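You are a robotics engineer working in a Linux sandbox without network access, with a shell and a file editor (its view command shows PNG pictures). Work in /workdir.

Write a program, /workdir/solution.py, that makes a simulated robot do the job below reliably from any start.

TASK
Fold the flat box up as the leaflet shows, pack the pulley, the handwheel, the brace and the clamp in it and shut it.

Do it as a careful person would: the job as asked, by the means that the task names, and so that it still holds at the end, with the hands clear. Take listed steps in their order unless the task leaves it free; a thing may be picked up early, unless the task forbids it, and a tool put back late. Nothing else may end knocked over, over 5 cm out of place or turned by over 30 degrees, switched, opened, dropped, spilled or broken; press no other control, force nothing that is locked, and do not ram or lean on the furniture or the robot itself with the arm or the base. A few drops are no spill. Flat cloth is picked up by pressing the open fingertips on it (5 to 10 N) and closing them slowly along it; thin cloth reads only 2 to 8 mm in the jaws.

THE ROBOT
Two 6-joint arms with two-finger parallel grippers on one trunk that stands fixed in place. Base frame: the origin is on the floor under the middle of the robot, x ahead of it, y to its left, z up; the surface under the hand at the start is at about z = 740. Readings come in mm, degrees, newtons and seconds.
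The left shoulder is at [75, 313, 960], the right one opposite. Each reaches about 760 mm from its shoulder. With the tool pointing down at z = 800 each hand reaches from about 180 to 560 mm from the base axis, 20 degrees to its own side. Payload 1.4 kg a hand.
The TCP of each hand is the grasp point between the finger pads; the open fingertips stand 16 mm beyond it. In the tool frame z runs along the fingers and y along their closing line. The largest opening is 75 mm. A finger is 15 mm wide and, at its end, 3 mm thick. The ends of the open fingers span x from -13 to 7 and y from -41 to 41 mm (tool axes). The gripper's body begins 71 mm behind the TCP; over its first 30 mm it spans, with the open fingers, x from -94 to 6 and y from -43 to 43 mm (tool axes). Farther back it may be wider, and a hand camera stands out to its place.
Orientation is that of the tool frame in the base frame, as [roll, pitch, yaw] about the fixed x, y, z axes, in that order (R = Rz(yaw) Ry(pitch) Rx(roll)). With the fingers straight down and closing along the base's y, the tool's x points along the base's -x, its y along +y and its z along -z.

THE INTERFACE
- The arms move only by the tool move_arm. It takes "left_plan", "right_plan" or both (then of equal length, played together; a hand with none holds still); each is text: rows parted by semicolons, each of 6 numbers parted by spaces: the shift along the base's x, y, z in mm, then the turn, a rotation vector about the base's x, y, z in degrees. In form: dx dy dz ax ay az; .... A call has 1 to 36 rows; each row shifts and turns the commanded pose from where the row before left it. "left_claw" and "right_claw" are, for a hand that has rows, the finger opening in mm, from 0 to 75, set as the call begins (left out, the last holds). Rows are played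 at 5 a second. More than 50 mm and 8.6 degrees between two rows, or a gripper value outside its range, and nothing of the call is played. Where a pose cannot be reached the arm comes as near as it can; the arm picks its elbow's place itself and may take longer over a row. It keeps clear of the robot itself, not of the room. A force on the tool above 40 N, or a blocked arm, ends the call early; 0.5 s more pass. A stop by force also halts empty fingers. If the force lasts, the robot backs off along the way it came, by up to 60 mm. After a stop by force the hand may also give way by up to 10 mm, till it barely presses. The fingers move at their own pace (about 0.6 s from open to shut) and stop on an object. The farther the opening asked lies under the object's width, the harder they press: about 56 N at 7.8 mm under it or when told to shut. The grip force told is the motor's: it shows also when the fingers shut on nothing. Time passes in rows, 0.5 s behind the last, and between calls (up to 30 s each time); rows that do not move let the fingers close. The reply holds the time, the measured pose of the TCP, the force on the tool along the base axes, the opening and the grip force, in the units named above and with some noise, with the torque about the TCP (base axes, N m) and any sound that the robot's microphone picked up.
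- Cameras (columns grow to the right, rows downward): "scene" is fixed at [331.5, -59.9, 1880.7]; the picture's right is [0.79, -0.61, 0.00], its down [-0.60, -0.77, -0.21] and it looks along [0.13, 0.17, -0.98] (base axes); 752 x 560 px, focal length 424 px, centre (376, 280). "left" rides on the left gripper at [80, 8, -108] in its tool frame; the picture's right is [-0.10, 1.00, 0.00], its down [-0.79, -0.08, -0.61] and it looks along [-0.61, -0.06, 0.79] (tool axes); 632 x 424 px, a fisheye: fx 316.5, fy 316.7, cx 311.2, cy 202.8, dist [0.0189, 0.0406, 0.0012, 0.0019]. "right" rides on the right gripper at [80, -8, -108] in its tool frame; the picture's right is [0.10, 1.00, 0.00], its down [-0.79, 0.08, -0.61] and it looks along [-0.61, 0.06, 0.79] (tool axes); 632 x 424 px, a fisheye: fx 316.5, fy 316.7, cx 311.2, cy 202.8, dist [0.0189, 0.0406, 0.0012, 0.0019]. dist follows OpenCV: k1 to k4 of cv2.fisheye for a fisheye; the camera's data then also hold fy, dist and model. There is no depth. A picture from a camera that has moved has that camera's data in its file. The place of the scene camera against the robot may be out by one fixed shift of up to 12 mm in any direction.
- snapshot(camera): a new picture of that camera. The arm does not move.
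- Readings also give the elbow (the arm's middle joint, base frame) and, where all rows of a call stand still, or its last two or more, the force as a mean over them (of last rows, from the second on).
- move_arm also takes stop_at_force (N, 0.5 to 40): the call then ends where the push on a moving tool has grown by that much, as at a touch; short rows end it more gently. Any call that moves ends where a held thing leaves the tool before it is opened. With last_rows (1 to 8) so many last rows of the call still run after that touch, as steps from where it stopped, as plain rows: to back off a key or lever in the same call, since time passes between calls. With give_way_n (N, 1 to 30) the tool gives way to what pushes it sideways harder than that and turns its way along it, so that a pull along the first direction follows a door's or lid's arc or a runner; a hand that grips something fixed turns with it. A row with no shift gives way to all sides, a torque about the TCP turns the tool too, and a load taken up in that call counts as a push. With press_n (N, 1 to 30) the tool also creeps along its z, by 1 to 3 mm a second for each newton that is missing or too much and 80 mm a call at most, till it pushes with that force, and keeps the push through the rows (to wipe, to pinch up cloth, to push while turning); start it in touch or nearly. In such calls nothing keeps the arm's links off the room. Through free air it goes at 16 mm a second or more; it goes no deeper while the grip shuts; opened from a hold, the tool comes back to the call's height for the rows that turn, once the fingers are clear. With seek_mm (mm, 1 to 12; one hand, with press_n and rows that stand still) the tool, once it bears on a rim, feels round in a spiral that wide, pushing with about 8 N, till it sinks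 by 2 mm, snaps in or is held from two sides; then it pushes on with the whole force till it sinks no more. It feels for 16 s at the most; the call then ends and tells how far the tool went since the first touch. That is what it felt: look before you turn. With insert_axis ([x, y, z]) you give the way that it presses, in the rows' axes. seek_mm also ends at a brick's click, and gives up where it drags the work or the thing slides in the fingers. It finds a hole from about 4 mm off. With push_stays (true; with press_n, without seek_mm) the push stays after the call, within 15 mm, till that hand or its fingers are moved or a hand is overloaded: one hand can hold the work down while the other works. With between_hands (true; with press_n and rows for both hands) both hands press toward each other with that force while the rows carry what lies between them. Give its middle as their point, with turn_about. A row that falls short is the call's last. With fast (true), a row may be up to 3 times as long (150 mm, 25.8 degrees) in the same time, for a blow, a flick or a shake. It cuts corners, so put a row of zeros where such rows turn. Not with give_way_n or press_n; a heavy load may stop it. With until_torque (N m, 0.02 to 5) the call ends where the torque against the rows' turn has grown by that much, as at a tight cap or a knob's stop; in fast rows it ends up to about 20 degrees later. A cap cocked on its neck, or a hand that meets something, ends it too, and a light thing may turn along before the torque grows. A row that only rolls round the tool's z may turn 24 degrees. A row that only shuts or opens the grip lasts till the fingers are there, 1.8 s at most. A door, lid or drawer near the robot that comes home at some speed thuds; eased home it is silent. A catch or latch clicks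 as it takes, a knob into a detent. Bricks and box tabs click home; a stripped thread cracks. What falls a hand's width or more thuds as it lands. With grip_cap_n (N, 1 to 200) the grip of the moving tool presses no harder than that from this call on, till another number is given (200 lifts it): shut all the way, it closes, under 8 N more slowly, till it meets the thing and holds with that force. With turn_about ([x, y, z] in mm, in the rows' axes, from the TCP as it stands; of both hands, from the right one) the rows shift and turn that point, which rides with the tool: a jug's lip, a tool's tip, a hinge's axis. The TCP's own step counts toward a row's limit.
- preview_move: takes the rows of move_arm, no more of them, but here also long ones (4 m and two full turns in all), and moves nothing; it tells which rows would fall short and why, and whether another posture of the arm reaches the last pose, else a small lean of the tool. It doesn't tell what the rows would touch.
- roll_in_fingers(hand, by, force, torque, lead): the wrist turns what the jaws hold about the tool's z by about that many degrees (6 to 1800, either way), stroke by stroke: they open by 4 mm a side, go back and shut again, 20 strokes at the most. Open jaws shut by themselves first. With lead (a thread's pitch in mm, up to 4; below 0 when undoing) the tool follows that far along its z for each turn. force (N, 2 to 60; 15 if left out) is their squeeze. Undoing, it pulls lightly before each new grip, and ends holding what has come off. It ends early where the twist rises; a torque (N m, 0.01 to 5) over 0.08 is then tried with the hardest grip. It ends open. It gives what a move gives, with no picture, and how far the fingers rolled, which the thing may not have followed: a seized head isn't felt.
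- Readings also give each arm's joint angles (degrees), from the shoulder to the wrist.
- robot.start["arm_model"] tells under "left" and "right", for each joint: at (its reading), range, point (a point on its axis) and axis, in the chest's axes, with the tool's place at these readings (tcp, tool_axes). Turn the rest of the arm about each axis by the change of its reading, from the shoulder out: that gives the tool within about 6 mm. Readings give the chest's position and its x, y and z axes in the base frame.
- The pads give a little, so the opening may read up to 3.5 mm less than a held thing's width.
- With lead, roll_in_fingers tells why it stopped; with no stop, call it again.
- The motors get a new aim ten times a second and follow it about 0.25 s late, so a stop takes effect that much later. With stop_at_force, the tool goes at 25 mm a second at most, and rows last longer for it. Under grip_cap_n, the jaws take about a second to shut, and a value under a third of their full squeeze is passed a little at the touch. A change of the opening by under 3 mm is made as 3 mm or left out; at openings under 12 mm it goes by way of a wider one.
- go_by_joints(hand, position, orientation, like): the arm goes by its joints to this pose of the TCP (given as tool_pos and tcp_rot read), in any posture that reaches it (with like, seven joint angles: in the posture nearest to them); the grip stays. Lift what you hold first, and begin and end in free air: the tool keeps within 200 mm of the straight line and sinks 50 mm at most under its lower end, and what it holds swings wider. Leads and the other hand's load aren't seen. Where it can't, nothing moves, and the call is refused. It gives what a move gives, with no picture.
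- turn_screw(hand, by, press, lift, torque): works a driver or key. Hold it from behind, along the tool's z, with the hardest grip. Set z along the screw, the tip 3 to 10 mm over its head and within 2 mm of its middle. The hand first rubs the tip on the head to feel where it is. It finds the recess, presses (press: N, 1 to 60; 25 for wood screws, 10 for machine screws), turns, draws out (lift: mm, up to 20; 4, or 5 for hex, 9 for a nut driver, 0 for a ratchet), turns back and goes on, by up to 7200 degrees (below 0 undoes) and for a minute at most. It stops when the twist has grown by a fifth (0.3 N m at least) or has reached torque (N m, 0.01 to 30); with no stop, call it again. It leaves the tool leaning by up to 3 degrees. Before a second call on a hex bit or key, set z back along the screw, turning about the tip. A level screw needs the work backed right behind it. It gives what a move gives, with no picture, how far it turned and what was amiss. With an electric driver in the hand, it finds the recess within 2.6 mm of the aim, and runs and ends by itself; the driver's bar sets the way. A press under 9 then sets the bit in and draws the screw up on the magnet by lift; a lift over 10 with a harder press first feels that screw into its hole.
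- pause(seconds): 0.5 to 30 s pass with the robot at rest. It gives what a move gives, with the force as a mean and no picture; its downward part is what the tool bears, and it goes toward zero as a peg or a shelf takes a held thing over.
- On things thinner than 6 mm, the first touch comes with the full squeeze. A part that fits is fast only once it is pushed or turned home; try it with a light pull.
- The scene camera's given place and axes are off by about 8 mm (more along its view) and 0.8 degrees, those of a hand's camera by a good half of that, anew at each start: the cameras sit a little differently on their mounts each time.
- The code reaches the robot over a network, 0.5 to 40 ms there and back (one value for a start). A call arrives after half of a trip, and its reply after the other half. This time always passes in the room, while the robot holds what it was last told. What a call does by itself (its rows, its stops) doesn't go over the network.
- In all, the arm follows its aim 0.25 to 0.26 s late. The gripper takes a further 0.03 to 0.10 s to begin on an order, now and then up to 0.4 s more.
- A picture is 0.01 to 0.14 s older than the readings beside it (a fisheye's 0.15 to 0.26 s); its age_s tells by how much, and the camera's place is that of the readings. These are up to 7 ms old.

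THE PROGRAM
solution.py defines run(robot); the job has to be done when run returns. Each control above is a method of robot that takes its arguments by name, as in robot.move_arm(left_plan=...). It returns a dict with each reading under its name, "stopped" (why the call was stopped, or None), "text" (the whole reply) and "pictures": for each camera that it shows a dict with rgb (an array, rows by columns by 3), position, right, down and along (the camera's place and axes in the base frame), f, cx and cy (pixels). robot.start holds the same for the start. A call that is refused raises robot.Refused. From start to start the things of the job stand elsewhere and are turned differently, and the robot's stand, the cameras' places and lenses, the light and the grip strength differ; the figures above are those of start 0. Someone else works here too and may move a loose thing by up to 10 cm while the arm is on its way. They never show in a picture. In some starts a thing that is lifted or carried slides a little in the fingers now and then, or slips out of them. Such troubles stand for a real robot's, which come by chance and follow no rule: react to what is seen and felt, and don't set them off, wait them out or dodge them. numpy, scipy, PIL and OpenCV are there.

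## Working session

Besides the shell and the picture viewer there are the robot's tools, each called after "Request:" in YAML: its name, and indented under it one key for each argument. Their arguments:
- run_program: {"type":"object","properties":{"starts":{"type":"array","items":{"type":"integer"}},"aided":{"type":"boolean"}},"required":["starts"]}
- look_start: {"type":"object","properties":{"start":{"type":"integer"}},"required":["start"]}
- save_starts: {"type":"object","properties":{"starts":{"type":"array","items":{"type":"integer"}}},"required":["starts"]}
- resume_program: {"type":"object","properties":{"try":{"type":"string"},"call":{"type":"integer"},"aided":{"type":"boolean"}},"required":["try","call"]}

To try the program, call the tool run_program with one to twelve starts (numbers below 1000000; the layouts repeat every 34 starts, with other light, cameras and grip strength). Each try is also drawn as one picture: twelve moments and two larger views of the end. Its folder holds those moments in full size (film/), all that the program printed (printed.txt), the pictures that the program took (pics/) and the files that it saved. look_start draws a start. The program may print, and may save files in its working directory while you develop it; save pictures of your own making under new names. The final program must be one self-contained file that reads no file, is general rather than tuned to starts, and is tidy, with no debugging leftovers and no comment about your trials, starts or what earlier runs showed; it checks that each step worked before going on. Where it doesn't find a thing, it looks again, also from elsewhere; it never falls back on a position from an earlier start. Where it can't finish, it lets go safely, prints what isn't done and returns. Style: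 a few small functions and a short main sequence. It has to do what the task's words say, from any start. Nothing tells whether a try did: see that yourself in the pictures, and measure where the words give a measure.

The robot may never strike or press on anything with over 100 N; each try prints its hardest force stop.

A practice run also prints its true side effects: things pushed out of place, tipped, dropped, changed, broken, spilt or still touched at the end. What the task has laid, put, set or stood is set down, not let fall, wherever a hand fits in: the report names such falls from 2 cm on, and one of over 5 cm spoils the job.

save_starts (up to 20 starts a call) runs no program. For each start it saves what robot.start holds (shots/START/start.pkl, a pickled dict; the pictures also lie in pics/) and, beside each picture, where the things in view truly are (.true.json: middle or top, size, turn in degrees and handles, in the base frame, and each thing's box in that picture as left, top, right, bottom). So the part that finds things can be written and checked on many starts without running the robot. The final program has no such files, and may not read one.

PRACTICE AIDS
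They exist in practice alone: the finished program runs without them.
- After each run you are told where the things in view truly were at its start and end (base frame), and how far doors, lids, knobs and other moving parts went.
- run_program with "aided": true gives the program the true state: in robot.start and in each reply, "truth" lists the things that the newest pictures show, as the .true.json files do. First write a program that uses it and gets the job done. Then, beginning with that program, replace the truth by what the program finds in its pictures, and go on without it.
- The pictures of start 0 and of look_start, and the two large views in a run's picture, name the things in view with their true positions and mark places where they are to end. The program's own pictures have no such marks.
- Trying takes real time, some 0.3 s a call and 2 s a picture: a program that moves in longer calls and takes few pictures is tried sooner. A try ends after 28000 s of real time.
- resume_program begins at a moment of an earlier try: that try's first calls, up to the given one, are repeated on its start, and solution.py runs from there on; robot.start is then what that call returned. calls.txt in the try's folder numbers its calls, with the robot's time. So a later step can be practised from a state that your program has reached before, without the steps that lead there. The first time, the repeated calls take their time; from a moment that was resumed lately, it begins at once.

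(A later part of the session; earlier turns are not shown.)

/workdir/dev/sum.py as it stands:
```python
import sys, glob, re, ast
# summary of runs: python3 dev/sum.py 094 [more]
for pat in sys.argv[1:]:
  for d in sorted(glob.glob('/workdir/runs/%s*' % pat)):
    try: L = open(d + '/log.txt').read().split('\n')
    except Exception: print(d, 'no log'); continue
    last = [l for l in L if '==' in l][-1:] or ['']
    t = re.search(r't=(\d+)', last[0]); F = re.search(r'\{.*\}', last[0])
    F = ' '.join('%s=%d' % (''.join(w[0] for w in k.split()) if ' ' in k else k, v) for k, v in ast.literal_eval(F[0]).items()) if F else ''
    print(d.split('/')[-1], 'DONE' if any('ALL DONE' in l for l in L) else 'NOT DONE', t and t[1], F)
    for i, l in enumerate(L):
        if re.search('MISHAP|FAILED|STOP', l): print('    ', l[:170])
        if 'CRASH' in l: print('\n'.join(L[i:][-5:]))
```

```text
truly, at the start (base frame, mm): flat box middle [456.0, -202.0, 741.0], turned 162.0 degrees; pulley middle [472.0, 109.0, 753.0], turned 44.0 degrees; flat box inside top [455.0, -204.0, 743.0], turned 162.0 degrees; handwheel middle [528.0, 164.0, 753.0], turned 54.0 degrees; brace middle [417.0, 165.0, 753.0], turned 36.0 degrees; clamp middle [473.0, 220.0, 753.0], turned 69.0 degrees; flat box right side middle [341.0, -165.0, 741.0], turned to 0.0 degrees (shut 90.0, open 0.0); flat box right front ear middle [375.0, -61.0, 741.0], turned to -0.0 degrees (shut 90.0, open 0.0); flat box right back ear middle [308.0, -268.0, 741.0], turned to 0.0 degrees (shut 90.0, open 0.0); flat box front wall middle [489.0, -99.0, 741.0], turned to -0.0 degrees (shut 90.0, open 0.0); flat box wall top middle [497.0, -73.0, 741.0], turned to -0.0 degrees (shut 90.0, open 0.0); flat box inner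 wall middle [506.0, -48.0, 741.0], turned to -0.0 degrees (shut 90.0, open 0.0); flat box back wall middle [422.0, -305.0, 741.0], turned to -0.0 degrees (shut 90.0, open 0.0); flat box right lid wing middle [285.0, -372.0, 741.0], turned to 0.0 degrees (shut 90.0, open 0.0); flat box left side middle [570.0, -239.0, 741.0], turned to 0.0 degrees (shut 90.0, open 0.0); flat box left front ear middle [604.0, -135.0, 741.0], turned to -0.0 degrees (shut 90.0, open 0.0)
truly, at the end (base frame, mm): flat box middle [402.0, -82.0, 741.0], turned 179.0 degrees; pulley middle [444.0, -111.0, 752.0], turned -19.0 degrees; flat box inside top [402.0, -83.0, 743.0], turned 179.0 degrees; handwheel middle [359.0, -114.0, 752.0], turned -32.0 degrees; brace middle [357.0, -47.0, 752.0], turned 0.0 degrees; clamp middle [444.0, -55.0, 752.0], turned -90.0 degrees; folded teal t-shirt middle [511.0, -741.0, 771.0], turned -89.0 degrees; flat box right back ear middle [331.0, -162.0, 766.0], turned to 89.5 degrees (shut 90.0, open 0.0); folded teal t-shirt middle [519.0, -737.0, 750.0], turned -91.0 degrees; flat box back wall middle [401.0, -167.0, 766.0], turned to 87.5 degrees (shut 90.0, open 0.0); order tray middle [472.0, 165.0, 745.0], turned 44.0 degrees
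truly, parts that move: flat box right side turns from 90 (shut) to 0 (open) degrees: 0 at the start, 0 to 137.6 on the way, 89.7 at the end; flat box right front ear turns from 90 (shut) to 0 (open) degrees: -0 at the start, -6.3 to 144.9 on the way, 89.6 at the end; flat box right back ear turns from 90 (shut) to 0 (open) degrees: 0 at the start, -6.3 to 153.6 on the way, 89.5 at the end; flat box front wall turns from 90 (shut) to 0 (open) degrees: -0 at the start, -0.5 to 90.7 on the way, 89.4 at the end; flat box wall top turns from 90 (shut) to 0 (open) degrees: -0 at the start, -0.2 to 96.5 on the way, 90.1 at the end; flat box inner wall turns from 90 (shut) to 0 (open) degrees: -0 at the start, -0 to 110.2 on the way, 89.1 at the end; flat box back wall turns from 90 (shut) to 0 (open) degrees: -0 at the start, -0.7 to 90.5 on the way, 87.5 at the end; flat box right lid wing turns from 90 (shut) to 0 (open) degrees: 0 at the start, -0.3 to 151.7 on the way, 90 at the end

start 990: the program ran to its end; ended at 1399 s after 595 calls; force stops 0; side effects: none; picture: runs/123_start990/film.png
truly, at the start (base frame, mm): flat box middle [480.0, -304.0, 742.0], turned -19.0 degrees; pulley middle [301.0, 204.0, 753.0], turned -88.0 degrees; flat box inside top [481.0, -303.0, 744.0], turned -19.0 degrees; handwheel middle [303.0, 127.0, 753.0], turned -78.0 degrees; brace middle [379.0, 207.0, 753.0], turned -96.0 degrees; clamp middle [381.0, 129.0, 753.0], turned -63.0 degrees; order tray middle [341.0, 167.0, 745.0], turned -88.0 degrees; flat box left back ear middle [401.0, -164.0, 742.0], turned to -0.0 degrees (shut 90.0, open 0.0); flat box left side middle [366.0, -266.0, 742.0], turned to 0.1 degrees (shut 90.0, open 0.0);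 flat box left lid wing middle [444.0, -66.0, 742.0], turned to 0.0 degrees (shut 90.0, open 0.0); flat box back wall middle [515.0, -202.0, 742.0], turned to -0.1 degrees (shut 90.0, open 0.0); flat box left front ear middle [331.0, -370.0, 742.0], turned to 0.0 degrees (shut 90.0, open 0.0); flat box lid middle [548.0, -104.0, 742.0], turned to -0.0 degrees (shut 90.0, open 0.0); flat box lid flap middle [580.0, -11.0, 742.0], turned to -0.0 degrees (shut 90.0, open 0.0); flat box front wall middle [445.0, -407.0, 742.0], turned to -0.0 degrees (shut 90.0, open 0.0); flat box wall top middle [436.0, -433.0, 742.0], turned to -0.0 degrees (shut 90.0, open 0.0)
truly, at the end (base frame, mm): flat box middle [365.0, -85.0, 741.0], turned 178.0 degrees; pulley middle [410.0, -115.0, 752.0], turned -138.0 degrees; flat box inside top [365.0, -86.0, 743.0], turned 178.0 degrees; handwheel middle [325.0, -112.0, 752.0], turned -151.0 degrees; brace middle [322.0, -67.0, 752.0], turned 178.0 degrees; clamp middle [409.0, -60.0, 752.0], turned -93.0 degrees; fan carrier middle [586.0, 489.0, 764.0], turned 0.0 degrees; folded teal t-shirt middle [411.0, -791.0, 771.0], turned -89.0 degrees; folded teal t-shirt middle [419.0, -787.0, 750.0], turned -91.0 degrees; flat box right back ear middle [293.0, -163.0, 766.0], turned to 89.9 degrees (shut 90.0, open 0.0); order tray middle [341.0, 167.0, 745.0], turned -88.0 degrees; flat box back wall middle [363.0, -170.0, 766.0], turned to 87.6 degrees (shut 90.0, open 0.0)
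truly, parts that move: flat box left back ear turns from 90 (shut) to 0 (open) degrees: -0 at the start, -0.8 to 153.8 on the way, 89.8 at the end; flat box left side turns from 90 (shut) to 0 (open) degrees: 0.1 at the start, -0.2 to 134.6 on the way, 89.6 at the end; flat box left lid wing turns from 90 (shut) to 0 (open) degrees: 0 at the start, 0 to 152.7 on the way, 90.6 at the end; flat box back wall turns from 90 (shut) to 0 (open) degrees: -0.1 at the start, -0.7 to 90.5 on the way, 87.6 at the end; flat box left front ear turns from 90 (shut) to 0 (open) degrees: 0 at the start, -0.8 to 145.8 on the way, 89.6 at the end; flat box lid turns from 90 (shut) to 0 (open) degrees: -0 at the start, -0.6 to 94.8 on the way, 94.8 at the end; flat box lid flap turns from 90 (shut) to 0 (open) degrees: -0 at the start, -11.6 to 125.4 on the way, 84.9 at the end; flat box front wall turns from 90 (shut) to 0 (open) degrees: -0 at the start, -0.3 to 90.7 on the way, 89.4 at the end
pack handwheel: the handwheel is not in the fingers

start 999: the program ran to its end; ended at 1313 s after 550 calls; force stops 0; side effects: none; picture: runs/123_start999/film.png
truly, at the start (base frame, mm): flat box middle [467.0, -256.0, 741.0], turned -36.0 degrees; pulley middle [596.0, 115.0, 753.0], turned 95.0 degrees; flat box inside top [468.0, -255.0, 743.0], turned -36.0 degrees; handwheel middle [589.0, 192.0, 753.0], turned 105.0 degrees; brace middle [518.0, 108.0, 753.0], turned 87.0 degrees; clamp middle [511.0, 186.0, 753.0], turned 120.0 degrees; flat box left side middle [369.0, -186.0, 741.0], turned to 0.0 degrees (shut 90.0, open 0.0); flat box left front ear middle [305.0, -275.0, 741.0], turned to -0.0 degrees (shut 90.0, open 0.0); flat box left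 back ear middle [432.0, -98.0, 741.0], turned to 0.0 degrees (shut 90.0, open 0.0); flat box front wall middle [404.0, -344.0, 741.0], turned to -0.0 degrees (shut 90.0, open 0.0); fan carrier middle [636.0, 489.0, 764.0], turned 0.0 degrees; flat box wall top middle [388.0, -366.0, 741.0], turned to -0.0 degrees (shut 90.0, open 0.0); flat box inner wall middle [372.0, -388.0, 741.0], turned to -0.0 degrees (shut 90.0, open 0.0); flat box back wall middle [530.0, -168.0, 741.0], turned to -0.0 degrees (shut 90.0, open 0.0); flat box left lid wing middle [502.0, -17.0, 741.0], turned to 0.0 degrees (shut 90.0, open 0.0); flat box lid middle [590.0, -84.0, 741.0], turned to 0.0 degrees (shut 90.0, open 0.0)
truly, at the end (base frame, mm): flat box middle [362.0, -83.0, 741.0], turned 178.0 degrees; pulley middle [407.0, -110.0, 752.0], turned 15.0 degrees; flat box inside top [362.0, -85.0, 743.0], turned 178.0 degrees; handwheel middle [323.0, -111.0, 752.0], turned 28.0 degrees; brace middle [318.0, -48.0, 752.0], turned 88.0 degrees; clamp middle [403.0, -59.0, 752.0], turned 85.0 degrees; flat box right back ear middle [289.0, -161.0, 765.0], turned to 89.4 degrees (shut 90.0, open 0.0); flat box back wall middle [359.0, -168.0, 766.0], turned to 87.5 degrees (shut 90.0, open 0.0); folded teal t-shirt middle [461.0, -791.0, 771.0], turned -89.0 degrees; folded teal t-shirt middle [469.0, -787.0, 750.0], turned -91.0 degrees; fan carrier middle [636.0, 489.0, 764.0], turned 0.0 degrees
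truly, parts that move: flat box left side turns from 90 (shut) to 0 (open) degrees: 0 at the start, -0.1 to 135.5 on the way, 89.6 at the end; flat box left front ear turns from 90 (shut) to 0 (open) degrees: -0 at the start, -2.2 to 145.1 on the way, 89.6 at the end; flat box left back ear turns from 90 (shut) to 0 (open) degrees: 0 at the start, -2.2 to 153.6 on the way, 89.4 at the end; flat box front wall turns from 90 (shut) to 0 (open) degrees: -0 at the start, -1.2 to 90.7 on the way, 89.4 at the end; flat box wall top turns from 90 (shut) to 0 (open) degrees: -0 at the start, -0.4 to 97.2 on the way, 88.9 at the end; flat box inner wall turns from 90 (shut) to 0 (open) degrees: -0 at the start, -0 to 106.4 on the way, 90.2 at the end; flat box back wall turns from 90 (shut) to 0 (open) degrees: -0 at the start, -0.9 to 90.5 on the way, 87.5 at the end; flat box left lid wing turns from 90 (shut) to 0 (open) degrees: 0 at the start, 0 to 152.3 on the way, 90.4 at the end
```

```bash
cd /workdir && python3 dev/sum.py 123 && wc -l src/*.py && ls dev
```

```text
123_start1004 DONE 1270 front=89 rim=90 inner=89 back=89 lid=94 flap=86 ns=90 fs=90 nw=90 fw=91 nfe=90 ffe=90 nbe=90 fbe=90
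123_start1008 DONE 1209 front=89 rim=86 inner=93 back=88 lid=95 flap=85 ns=90 fs=90 nw=90 fw=91 nfe=90 ffe=90 nbe=90 fbe=90
123_start1038 DONE 1354 front=89 rim=90 inner=90 back=88 lid=95 flap=85 ns=90 fs=90 nw=90 fw=91 nfe=90 ffe=90 nbe=89 fbe=89
123_start222 DONE 1272 front=89 rim=91 inner=88 back=88 lid=95 flap=85 ns=90 fs=90 nw=90 fw=92 nfe=90 ffe=90 nbe=89 fbe=89
123_start324 DONE 1248 front=89 rim=90 inner=89 back=89 lid=93 flap=87 ns=90 fs=90 nw=90 fw=91 nfe=90 ffe=90 nbe=90 fbe=90
123_start392 DONE 1318 front=89 rim=90 inner=89 back=88 lid=95 flap=85 ns=90 fs=90 nw=90 fw=90 nfe=90 ffe=90 nbe=89 fbe=89
     278 roll_front STOP stopped in row 3 (left hand): the held thing left the tool; the comman 
     480 MISHAP pack clamp the clamp is not in the fingers  [ 364. -208. -179.]
123_start987 DONE 1256 front=89 rim=91 inner=88 back=88 lid=94 flap=86 ns=90 fs=90 nw=90 fw=90 nfe=90 ffe=90 nbe=90 fbe=90
123_start990 DONE 1395 front=89 rim=88 inner=91 back=88 lid=95 flap=85 ns=90 fs=90 nw=90 fw=91 nfe=90 ffe=90 nbe=90 fbe=90
     336 roll_front STOP stopped in row 3 (left hand): the held thing left the tool; the comman 
     481 MISHAP pack handwheel the handwheel is not in the fingers  [364.8 -85.2 179.6]
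123_start992 DONE 1181 front=89 rim=90 inner=89 back=88 lid=95 flap=85 ns=90 fs=90 nw=90 fw=90 nfe=90 ffe=90 nbe=90 fbe=90
     251 roll_front STOP stopped in row 3 (left hand): the held thing left the tool; the comman 
123_start994 DONE 1246 front=89 rim=89 inner=90 back=88 lid=94 flap=86 ns=90 fs=90 nw=90 fw=90 nfe=90 ffe=90 nbe=90 fbe=91
123_start995 DONE 1227 front=89 rim=91 inner=88 back=88 lid=95 flap=85 ns=90 fs=90 nw=90 fw=91 nfe=90 ffe=90 nbe=90 fbe=90
123_start999 DONE 1308 front=89 rim=89 inner=90 back=88 lid=95 flap=85 ns=90 fs=90 nw=90 fw=90 nfe=90 ffe=90 nbe=89 fbe=89
     308 roll_front STOP stopped in row 3 (left hand): the held thing left the tool; the comman 
  135 src/a_math.py
   81 src/b_box.py
  292 src/c_vision.py
  231 src/d_hands.py
   64 src/e_table.py
  246 src/f_survey.py
  148 src/g_crease.py
  206 src/h_walls.py
  178 src/i_lid.py
  146 src/j_pack.py
   80 src/k_main.py
 1807 total
V.pkl
V2.pkl
all.py
armfit.py
armfit2.py
b1.py
bd.py
bd2.py
bites.py
body.py
body2.py
body3.py
bundle.py
c1.py
common.py
d1.py
d2.py
d3.py
d4.py
dry.py
e1.py
e10.py
e11.py
e119.py
e12.py
e120.py
e13.py
e14.py
e15.py
e2.py
e20.py
e21.py
e22.py
e23.py
e24.py
e25.py
e26.py
e27.py
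e28.py
e29.py
e3.py
e30.py
e31.py
e32.py
e33.py
e34.py
e35.py
e36.py
e37.py
e4.py
e5.py
e6.py
e7.py
e8.py
e9.py
f1.py
f2.py
f3.py
f4.py
f5.py
f6.py
f7.py
f8.py
fing.py
fit0.py
fr.py
g1.py
g2.py
g3.py
grid.py
kin.py
l.sh
last.sh
layouts.pkl
lib0.py
lib1.py
lib2.py
lib3.py
lib4.py
m1.py
m2.py
maps.py
mk.sh
mkplaces.py
montage.py
off.py
old_crease.py
old_crease3.py
old_sweep.py
p1.py
p2.py
p3.py
pe.py
places.py
prim.py
s1.py
src_ctx11
src_r100
src_r104
src_r105
src_r109
src_r113
src_r116
src_r118
stops.py
sum.py
t.py
tail.py
top.py
tops.py
towel.py
v1.py
v2.py
v3.py
v4.py
w1.py
w2.py
w3.py
w4.py
w5.py
w6.py
w7.py
x1.py
x2.py
```

```bash
cd /workdir && cat src/a_math.py src/b_box.py src/c_vision.py
```

```text
"""Folds the flat box, packs the four parts and shuts it.

Box frame: origin at the middle of the box's floor on the table, +y toward the lid, z up.
Lengths are in mm, angles in degrees, forces in N.
"""
import re
from contextlib import suppress
from functools import partial
from itertools import chain, product
from typing import NamedTuple

import cv2
import numpy as np
from scipy.ndimage import map_coordinates
from scipy.spatial.transform import Rotation

X, Y, Z = np.eye(3)
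TABLE = 740.0
SIDE = {'left': 1, 'right': -1}
OTHER = {'left': 'right', 'right': 'left'}
DOWN = np.diag([-1.0, 1.0, -1.0])


class Failed(Exception):
    """A step did not give what it should."""


def need(ok, what):
    if not ok:
        raise Failed(what)


# ---------------------------------------------------------------- geometry and arm model

def rot(axis, deg):
    x, y, z = axis
    K = np.array([[0, -z, y], [z, 0, -x], [-y, x, 0]]) / np.sqrt(x * x + y * y + z * z)
    a = np.radians(deg)
    return np.eye(3) + np.sin(a) * K + (1 - np.cos(a)) * K @ K


def turned(v):
    a = np.linalg.norm(v)
    return rot(v, a) if a > 1e-9 else np.eye(3)


def rotvec(R):
    return np.degrees(Rotation.from_matrix(R).as_rotvec())


def wrap(deg):
    return (deg + 180) % 360 - 180


def upright(yaw):
    """The tool pointing down, its fingers closing along the direction yaw + 90."""
    return rot(Z, yaw) @ DOWN


WRIST_TO_TCP = np.array([44, 0, 166.3])
LOW = np.array([-148, -88, 16, -88, 2, -118])
HIGH = np.array([173, 118, 175, 88, 178, 118])
JOINT_STIFFNESS = np.array([333, 333, 333, 15, 15, 15.0])  # N m per radian


def fk(hand, q, err=np.zeros(8)):
    """TCP pose at joint angles q; err: shift and tilt of the arm's foot, errors of its lengths."""
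    m = SIDE[hand]
    R = turned([err[3], err[4], 0]) @ rot(Z, -m * q[0])
    p = np.array([60, 300.0 * m, 919]) + err[:3] + R @ [20, 0, 41]
    R = R @ rot(Y, q[1])
    p = p + R @ [0, 0, 264 + err[5]]
    R = R @ rot(Y, q[2] - 90)
    p = p + R @ [245 + err[6], 0, 60]
    R = R @ rot(Y, q[3] - 90)
    p = p + R @ [0, 0, -74 - err[7]]
    R = R @ rot(X, m * (q[4] - 90)) @ rot(Z, m * q[5]) @ DOWN
    return p + R @ WRIST_TO_TCP, R


def ik(hand, p, R):
    """Joint angles for a TCP pose, and the margin to the nearest limit (below 0: out of reach)."""
    m = SIDE[hand]
    w = p - R @ WRIST_TO_TCP - [60, 300 * m, 960]
    a = np.arctan2(w[1], w[0])
    L = rot(Z, -np.degrees(a)) @ R
    lean, tilt = np.arcsin(np.clip(L[1, 2], -1, 1)), np.arctan2(L[0, 2], -L[2, 2])
    r, z = np.hypot(w[0], w[1]) - 20 - 74 * np.sin(tilt), w[2] + 74 * np.cos(tilt)
    upper, fore, span = 264.0, np.hypot(245, 60), np.hypot(r, z)
    c = (span ** 2 - upper ** 2 - fore ** 2) / (2 * upper * fore)
    elbow = np.arccos(np.clip(c, -1, 1))
    q2 = np.arctan2(r, z) - np.arctan2(fore * np.sin(elbow), upper + fore * np.cos(elbow))
    q3 = elbow + np.arctan2(60, 245)
    B = (rot(Y, -np.degrees(tilt)) @ rot(X, np.degrees(lean)) @ DOWN).T @ L
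    q = np.degrees([-m * a, q2, q3, np.pi - tilt - q2 - q3, np.pi / 2 + m * lean,
                    -m * np.arctan2(B[1, 0], B[0, 0])])
    return q, min(np.min(q - LOW), np.min(HIGH - q), upper + fore - span)


BULK = np.array([(0, 0, 16), (-47, 0, -25), (110, 0, -105), *product((-94, 6), (-43, 43), (-66, -100))])  # of a gripper
TRUNK_FRONT, TRUNK_TOP = 166.0, 862.0


def body_gap(hand, p, R):
    """How far the gripper is from the robot's trunk, shoulder and mast."""
    x, y, z = (p + BULK @ R.T).T
    shoulder = np.maximum(np.hypot(x - 60, y - 300 * SIDE[hand]) - 72, z - 1120)
    return min(*np.maximum(x - TRUNK_FRONT, z - TRUNK_TOP), *shoulder, *np.hypot(x, y) - 90)


def leeway(hand, p, R):
    return min(ik(hand, p, R)[1], body_gap(hand, p, R))


def kept_clear(hand, p, R):
    """A pose, moved ahead as far as it takes to pass the robot's body."""
    ahead = next((x for x in range(0, 80, 5) if body_gap(hand, p + x * X, R) > 15), 0)
    return p + ahead * X, R


def drawn_in(hand, p, R):
    """Joint angles for a pose that is moved toward the arm's foot as far as it takes to keep the elbow bent."""
    inward = np.r_[[60, 300 * SIDE[hand]] - p[:2], 0]
    nearer = (ik(hand, p + k * inward, R)[0] for k in np.arange(0, 0.25, 0.01))
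    return np.clip(next((q for q in nearer if q[2] > 30), ik(hand, p, R)[0]), LOW + 3, HIGH - 3)


def jacobian(hand, q, point):
    """How a point of the tool moves with each joint, in m per radian."""
    def place(angles):
        p, R = fk(hand, angles)
        return p + R @ point
    here = place(q)
    return np.array([place(q + 0.01 * e) - here for e in np.eye(6)]).T / np.radians(10)


# ---------------------------------------------------------------- the box as hinged panels

def mirrored(points):
    return [(-x, y) for x, y in points[::-1]]


def whole(half):
    return half + mirrored(half)


# name: parent, a point on the hinge, the way the panel lies from it, outline (all on the flat blank)
PANELS = {
    'floor': (None, None, None, whole([(96.5, -84), (96.5, 84)])),
    'front': ('floor', (0, -84), (0, -1), whole([(97.3, -132.5), (97.3, -84)])),
    'rim': ('front', (0, -132.5), (0, -1), whole([(94, -139), (94, -132.5)])),
    'inner': ('rim', (0, -139), (0, -1), whole([(37, -186), (38, -189), (68, -189), (69, -186), (91, -186), (94, -139)])),
    'back': ('floor', (0, 84), (0, 1), whole([(96.6, 84), (96.6, 132)])),
    'lid': ('back', (0, 132), (0, 1), whole([(93.5, 132), (93.5, 290)])),
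    'flap': ('lid', (0, 290), (0, 1), whole([(87, 290), (75, 329.2)])),
}
for s, end, flip in ((1, 'near', list), (-1, 'far', mirrored)):
    PANELS.update({
        end + ' side': ('floor', (96.5 * s, 0), (s, 0), flip([(96.5, -81), (144.7, -81), (144.7, 81), (96.5, 81)])),
        end + ' front ear': (end + ' side', (120 * s, -81), (0, -1),
                             flip([(100.2, -81), (100.2, -139.8), (133.2, -139.9), (143, -120), (143, -81)])),
        end + ' back ear': (end + ' side', (120 * s, 81), (0, 1),
                            flip([(100.2, 81), (142.8, 81), (142.7, 118), (133, 136.2), (100.2, 136.2)])),
        end + ' wing': ('lid', (93.5 * s, 200), (s, 0),
                        flip([(93.5, 139), (103, 141), (113, 148), (122, 163), (132, 184), (131.6, 270), (93.5, 284)])),
    })
FOLDS = list(PANELS)[1:]


def rim_samples(outline, gap=5.0):
    """Points along an outline, and the outline's direction at each."""
    points, ways = [], []
    for a, b in zip(np.array(outline, float), np.roll(outline, -1, 0)):
        length = np.linalg.norm(b - a)
        n = max(1, int(length / gap))
        points += [a + (b - a) * (k + 0.5) / n for k in range(n)]
        ways += [(b - a) / length] * n
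    return np.c_[points, np.zeros(len(points))], np.c_[ways, np.zeros(len(ways))]


RIMS = {name: rim_samples(panel[3]) for name, panel in PANELS.items()}
OWNER = np.concatenate([[name] * len(RIMS[name][0]) for name in PANELS])


def carried_by(name):
    return [name] + [c for child, panel in PANELS.items() if panel[0] == name for c in carried_by(child)]


MOVES_WITH = {name: np.isin(OWNER, carried_by(name)) for name in FOLDS}


class Box:
    """The box's place and fold angles; called with a point of the box frame, it gives that in the base frame."""

    def __init__(self, state):
        self.centre, self.yaw = np.array([state[0], state[1], TABLE]), state[2]
        self.R = rot(Z, self.yaw)
        self.fold = dict(zip(FOLDS, state[3:]))
        self.frames, self.hinges = {'floor': (self(0, 0, 1.5), self.R)}, {}
        for name in FOLDS:
            parent, point, way, _ = PANELS[name]
            origin, R = self.frames[parent]
            point, axis = np.array([*point, 0.0]), np.array([way[1], -way[0], 0.0])
            Q = rot(axis, self.fold[name])
            self.frames[name] = origin + R @ (point - Q @ point), R @ Q
            self.hinges[name] = origin + R @ point, R @ axis

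    def __call__(self, x, y, z):
        return self.centre + self.R @ [x, y, z]

    def rims(self):
        """Points on all panels' rims, with the rim's direction and the panel's normal at each."""
        parts = [(origin + RIMS[name][0] @ R.T, RIMS[name][1] @ R.T, np.tile(R[:, 2], (len(RIMS[name][0]), 1)))
                 for name, (origin, R) in self.frames.items()]
        return [np.concatenate(part) for part in zip(*parts)]


# ---------------------------------------------------------------- pictures

MOUNT = {hand: (np.array([79.8, 7.8 * m, -107.7]),
                Rotation.from_matrix([[-0.0974 * m, 0.9952, 0], [-0.787, -0.077 * m, -0.6121],
                                      [-0.6092, -0.0596 * m, 0.7908]]).as_matrix()) for hand, m in SIDE.items()}
FINGERTIP = np.array([5.8, 1.7, 16.0])  # the corner of a fingertip that tops it in the hand camera's picture


class Picture:
    """A picture with its lens, and what in it is card (+1), bare table (-1) or neither (0)."""

    def __init__(self, name, data, white=None):
        self.name, self.data = name, data
        self.place = np.array(data['position'], float)
        self.axes = Rotation.from_matrix([data['right'], data['down'], data['along']]).as_matrix()
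        rgb = data['rgb'].astype(np.float32)
        self.blue = cv2.GaussianBlur(rgb[..., 2], (0, 0), 0.6)
        log = np.log(cv2.GaussianBlur(rgb, (0, 0), 0.9) + 4)
        self.light = np.exp(log.mean(2))
        orange = log[..., 1] - log[..., 2]
        burnt = (log[..., 0] > np.log(253)) & (orange > 0.6) & (orange < 1.05)
        log[burnt, 0] = np.maximum(log[..., 0], log[..., 1] + orange)[burnt]
        colour = np.dstack([log[..., 0] - log[..., 2], log[..., 1] - (log[..., 0] + log[..., 2]) / 2])
        if white is None:
            bright = (self.light > np.percentile(self.light, 70)) & (np.abs(colour[..., 0] - 0.09) < 0.22)
            white = np.median(colour[bright], 0)
        self.white, self.colour = white, colour - white
        warm, green = self.colour[..., 0], self.colour[..., 1]
        card = (warm > 0.21) & (warm < 0.75) & (np.abs(green - 0.05) < 0.09) & (self.light > 22)
        self.kind = card.astype(np.float32) - ((warm <= 0.21) & (self.light > 62))
        if name != 'scene':
            self.kind[320:] = 0
            R = self.axes.T @ MOUNT[name][1]
            self.joints = ik(name, self.place - R @ MOUNT[name][0], R)[0]

    def pixels(self, v):
        """Pixels of points given in the camera's frame."""
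        d = self.data
        if 'dist' not in d:
            return v[..., :2] / v[..., 2:] * d['f'] + [d['cx'] - 0.5, d['cy'] - 0.5]
        r = np.hypot(v[..., 0], v[..., 1]) + 1e-9
        a = np.minimum(np.arctan2(r, v[..., 2]), 1.55)
        a = a * (1 + sum(k * a ** (2 * i + 2) for i, k in enumerate(d['dist'])))
        return v[..., :2] * (a / r)[..., None] * [d['f'], d['fy']] + [d['cx'] - 0.5, d['cy'] - 0.5]

    def read(self, image, uv):
        return map_coordinates(image, [uv[..., 1], uv[..., 0]], order=1)

    def drawn(self, outlines):
        """Mask of the panels, given the pixels of their rims."""
        mask = np.zeros(self.kind.shape, np.uint8)
        for uv in outlines:
            for name in PANELS:
                cv2.fillPoly(mask, [np.round(uv[OWNER == name] * 8).astype(np.int32)], 1, shift=3)
        return mask

    def card_edges(self, uv, outward, reach):
        """How far out from each point the nearest edge from card to table lies, and where one was found."""
        steps = np.arange(-reach.max() - 5, reach.max() + 5.5).round()
        kind = self.read(self.kind, uv[:, None] + outward[:, None] * steps[:, None])
        edge = (kind[:, :-7] > 0.5) & (kind[:, 2:-5] > 0.5) & (kind[:, 5:-2] < -0.5) & (kind[:, 7:] < -0.5)
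        middle = steps[:-7] + 3.5
        cost = np.where(edge & (np.abs(middle) <= reach[:, None]), np.abs(middle), np.inf)
        found, rough = np.isfinite(cost.min(1)), middle[cost.argmin(1)]
        fine = rough[:, None] + np.arange(-4, 4.1, 0.5)
        blue = self.read(self.blue, uv[:, None] + outward[:, None] * fine[..., None])
        rise = blue[:, 2:] - blue[:, :-2]
        rows, k = np.arange(len(uv)), rise[:, 1:-1].argmax(1) + 1
        a, b, c = rise[rows, k - 1], rise[rows, k], rise[rows, k + 1]
        shift = fine[rows, k + 1] + 0.25 * np.clip((a - c) / np.minimum(a - 2 * b + c, -1e-6), -2, 2)
        return shift, found & (b > 3)

    def fingertip(self, near):
        """The top of the dark finger that ends near a pixel, or None where its background is dark too."""
        u, v = np.round(near).astype(int) - [30, 28]
        patch = cv2.resize(self.data['rgb'][v:v + 68, u:u + 60].max(2).astype(np.float32), None, fx=4, fy=4)
        patch = cv2.GaussianBlur(patch, (0, 0), 2)
        level = (np.median(patch[:60]) + np.percentile(patch[-40:], 15)) / 2
        for _ in range(2):
            count, labels, stats, _ = cv2.connectedComponentsWithStats((patch < level).astype(np.uint8))
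            if count < 2:
                return None
            finger = labels == 1 + stats[1:, 4].argmax()
            top, widths = finger.any(1).argmax(), finger.sum(1)
            if not (14 < top < 210 and widths[top + 16] < 46 and 52 < widths[top + 60] < 92):
                return None
            middle = np.nonzero(finger[top:top + 8])[1].mean()
            level = (patch[top - 12, int(middle)] + patch[top + 20, int(middle)]) / 2
        return np.array([u + (middle + 0.5) / 4 - 0.5, v + top / 4 - 0.5])


# ---------------------------------------------------------------- what is known of box, cameras and arms

PLACE, ANGLES, SCENE = np.arange(3), np.arange(3, 3 + len(FOLDS)), np.arange(17, 23)
ARM = {'left': np.arange(23, 49), 'right': np.arange(49, 75)}  # joint offsets, foot and lengths, camera mount, play
PLAY = np.array([0.12, 0.1, 0.15, 0.3, 0.3, 0.4])
AGREES = 0.55  # the share of the box's outline that a picture has to bear out


def any_of(name, angles):
    return [{name: angle} for angle in angles]


class Belief:
    """One Kalman filter over the box's place and folds and the errors of cameras and arms."""

    def __init__(self):
        arm = np.r_[0.6, 0.8, 1, 2.5, 2, 2.5, 4, 3, 3, 0.25, 0.25, 1.5, 2, 1.5, 4, 4, 6, 0.4, 0.4, 0.4, PLAY]
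        self.x = np.zeros(75)
        self.P = np.diag(np.r_[15, 15, 3, [0.3] * len(FOLDS), 10, 10, 12, 0.8, 0.8, 0.8, arm, arm] ** 2)
        self.joints, self.white, self.made, self.locked = {}, {}, (None, None), {}

    @property
    def box(self):
        if not np.array_equal(self.made[0], self.x[:17]):
            self.made = self.x[:17].copy(), Box(self.x[:17])
        return self.made[1]

    def loosen(self, which, spread):
        self.P[which, which] += np.square(spread)

    def expect(self, folds, spread):
        """Take it that these folds now stand at about these angles."""
        for name, angle in folds.items():
            i = ANGLES[FOLDS.index(name)]
            self.P[i], self.P[:, i] = 0, 0
            self.x[i], self.P[i, i] = angle, spread ** 2

    def true_pose(self, hand, q, x=None):
        e = (self.x if x is None else x)[ARM[hand]]
        return fk(hand, q + e[:6] + e[20:], e[6:14])

    def camera(self, pic, x=None):
        """Place and axes of the camera that took a picture."""
        x = self.x if x is None else x
        if pic.name == 'scene':
            return pic.place + x[SCENE[:3]], turned(x[SCENE[3:]]) @ pic.axes
        p, R = self.true_pose(pic.name, pic.joints, x)
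        e, (place, axes) = x[ARM[pic.name][14:20]], MOUNT[pic.name]
        return p + R @ (place + e[:3]), turned(e[3:]) @ axes @ R.T

    def project(self, pic, points):
        place, axes = self.camera(pic)
        return pic.pixels((points - place) @ axes.T)

    def picture(self, name, data):
        pic = Picture(name, data, self.white.get(name))
        self.white[name] = pic.white
        if name != 'scene':
            keep = np.exp(-np.abs(pic.joints - self.joints.get(name, pic.joints)).max() / 25) * 0.95
            play, self.joints[name] = ARM[name][20:], pic.joints
            self.x[play] *= keep
            self.P[play] *= keep
            self.P[:, play] *= keep
            self.loosen(play, PLAY * np.sqrt(1 - keep ** 2))
        return pic

    def outline(self, pic, x):
        """The box's outline in a picture: pixels, outward normals, and how each point moves with the state."""
        box, (place, axes) = Box(x[:17]), self.camera(pic, x)
        points, ways, normals = box.rims()

        def seen(p):
            return pic.pixels((p - place) @ axes.T)
        faces = seen(points + 1.5 * normals), seen(points - 1.5 * normals)
        mask = pic.drawn(faces).astype(np.float32)
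        along = seen(points + 0.5 * ways) - seen(points - 0.5 * ways)
        across = along[:, ::-1] * [1, -1] / (np.linalg.norm(along, axis=1)[:, None] + 1e-9)
        index, outward = np.tile(np.arange(len(points)), 2), np.r_[across, -across]
        upper = (((faces[0] - faces[1])[index] * outward).sum(1) > 0)[:, None]
        uv = np.where(upper, faces[0][index], faces[1][index])
        free = sum(pic.read(mask, uv + k * outward) for k in (2, 4, 7)) < 0.3
        size = (632, 318) if pic.name != 'scene' else pic.kind.shape[::-1]
        free &= (uv > 6).all(1) & (uv < np.subtract(size, 6)).all(1)
        index, outward, uv = index[free], outward[free], uv[free]
        points = points[index] + np.where(upper[free], 1.5, -1.5) * normals[index]
        slope = np.stack([((seen(points + 0.1 * e) - uv) * outward).sum(1) * 10 for e in np.eye(3)], 1)
        H = np.zeros((len(uv), len(x)))
        H[:, :2] = slope[:, :2]
        H[:, 2] = np.radians((np.cross(Z, points - box.centre) * slope).sum(1))
        for i, name in zip(ANGLES, FOLDS):
            point, axis = box.hinges[name]
            H[:, i] = np.radians((np.cross(axis, points - point) * slope).sum(1)) * MOVES_WITH[name][index]
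        for i in SCENE if pic.name == 'scene' else ARM[pic.name]:
            place2, axes2 = self.camera(pic, x + 0.01 * np.eye(len(x))[i])
            H[:, i] = (((points - place2) @ axes2.T @ axes + place - points) * slope).sum(1) * 100
        return uv, outward, H

    def fit(self, pic):
        """Take in a picture's outline of the box if it agrees; gives the share of the outline that does."""
        x, known = self.x, np.linalg.inv(self.P)
        for shrink in (1, 1, 0.6, 0.35, 0.2, 0.1, 0.05, 0, 0):
            uv, outward, H = self.outline(pic, x)
            if len(uv) < 12:
                return 0.0
            reach = np.clip(3 * shrink * np.sqrt(np.einsum('ij,jk,ik->i', H, self.P, H, optimize=True)), 3.5, 70)
            shift, found = pic.card_edges(uv, outward, reach)
            if found.sum() < 12:
                return 0.0
            A, r, scale = H[found], shift[found], np.maximum(reach[found] / 6, 0.6)
            step = np.zeros(len(x))
            for k in range(4):
                weight = 1 / (1 + ((r - A @ step) / (scale * (3 if k == 0 else 1))) ** 2) / (2.5 * scale) ** 2
                information = known + (A.T * weight) @ A
                step = np.linalg.solve(information, A.T @ (weight * r) - known @ (x - self.x))
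            x = x + step
        inside, outside, blue_in, blue_out = (pic.read(layer, uv + k * outward)
                                              for layer in (pic.kind, pic.blue) for k in (-3, 4))
        telling = (inside != 0) & (outside != 0) & ((inside < 0) | (outside > 0) | (blue_out > blue_in + 12))
        good = (np.abs(r - A @ step) < 1.5).sum()
        share = good / max(telling.sum(), good, 22)
        if share > AGREES:
            self.x, self.P = x, np.linalg.inv(information)
        return share

    def fit_fingertips(self, pic, width):
        """Take in where a hand's camera sees its own fingertips; gives how many it saw."""
        mount, count = ARM[pic.name][14:20], 0
        for finger in (1, -1):
            def seen(e):
                tip = (FINGERTIP + width / 2 * Y) * [1, finger, 1]
                return pic.pixels(turned(e[3:]) @ MOUNT[pic.name][1] @ (tip - MOUNT[pic.name][0] - e[:3]))
            e = self.x[mount]
            found = pic.fingertip(seen(e))
            if found is not None:
                H = np.zeros((2, len(self.x)))
                H[:, mount] = np.array([seen(e + 0.01 * k) - seen(e) for k in np.eye(6)]).T * 100
                S, miss = H @ self.P @ H.T + np.eye(2), found - seen(e)
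                if miss @ np.linalg.solve(S, miss) < 20:
                    gain = self.P @ H.T @ np.linalg.inv(S)
                    self.x, self.P, count = self.x + gain @ miss, self.P - gain @ H @ self.P, count + 1
        return count

    def from_above(self, pic, image, height=3.0):
        """A picture's layer laid out on the table: 4 mm cells, rows along x from 0, columns along y from -800."""
        xs, ys = np.meshgrid(np.arange(0, 1000, 4.0), np.arange(-800, 600, 4.0), indexing='ij')
        uv = self.project(pic, np.dstack([xs, ys, np.full_like(xs, TABLE + height)])).astype(np.float32)
        return cv2.remap(image, uv[..., 0], uv[..., 1], cv2.INTER_LINEAR)

    def search(self, pics, turns):
        """Set the box's place to where, among these turns, its shape covers the most card in the pictures."""
        kind = np.clip(sum(self.from_above(pic, pic.kind) for pic in pics), -1, 1)
        kind, best = np.pad(kind, 90), (-np.inf,)
        for yaw in turns:
            box = Box(np.r_[self.x[:2], yaw, self.x[ANGLES]])
            points, eye = box.rims()[0], self.camera(pics[0])[0]
            points = eye + (points - eye) * (eye[2] - TABLE - 3) / (eye[2] - points[:, 2:])
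            shape = np.zeros((181, 181), np.uint8)
            for name in PANELS:
                cv2.fillPoly(shape, [np.round((points - box.centre)[OWNER == name][:, 1::-1] / 4 + 90).astype(np.int32)], 1)
            pattern = 2 * shape.astype(np.float32) - cv2.dilate(shape, np.ones((9, 9), np.uint8))
            _, score, _, (j, i) = cv2.minMaxLoc(cv2.matchTemplate(kind, pattern, cv2.TM_CCORR))
            best = max(best, (score / shape.sum(), 4 * i, 4 * j - 800, yaw))
        self.P[PLACE], self.P[:, PLACE] = 0, 0
        self.x[PLACE] = best[1:]
        self.loosen(PLACE, [20, 20, 3])
        return best[0]

    def search_folds(self, pic, guesses):
        """Set some folds to that of these guesses at which the box's shape agrees best with a picture."""
        def score(guess):
            points, _, normals = Box([*self.x[PLACE], *(self.box.fold | guess).values()]).rims()
            mask = pic.drawn([self.project(pic, points + k * normals) for k in (1.5, -1.5)])
            return pic.kind[mask > 0].sum() - sum(abs(angle - self.box.fold[name]) for name, angle in guess.items()) / 2
        self.expect(max(guesses, key=score), 6)

    def match(self, pic, guesses=()):
        """Takes in a picture, doubting ever more of what was believed; tells whether it shows the box.

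        guesses: the angles that some folds may have come to.
        """
        before, fits, given = (self.x.copy(), self.P.copy()), [], [guesses] if guesses else []
        any_fold = [any_of(name, self.box.fold[name] + np.arange(-45, 46, 5))
                    for name in FOLDS if name not in self.locked and not (guesses and name in guesses[0])]
        for spread, sought, doubt in ((0.5, given, 0), (6, given, 0.04), (None, given, 0.08), (3, given + any_fold, 0.2)):
            self.x, self.P = map(np.copy, before)
            if spread:
                self.loosen(PLACE, [spread, spread, spread / 4])
            else:
                self.search([pic], self.box.yaw + np.arange(-40, 41, 2))
            for _ in range(2 if sought else 1):
                for some in sought:
                    self.search_folds(pic, some)
                share = self.fit(pic)
            fits.append((share - doubt, self.x, self.P))
            share, x, P = max(fits, key=lambda fit: fit[0])
            if share > 0.8:
                break
        self.x, self.P = (x, P) if share > AGREES else before
        self.told = '%.2f/%s' % (share, spread)  # dev
        return share > AGREES
```

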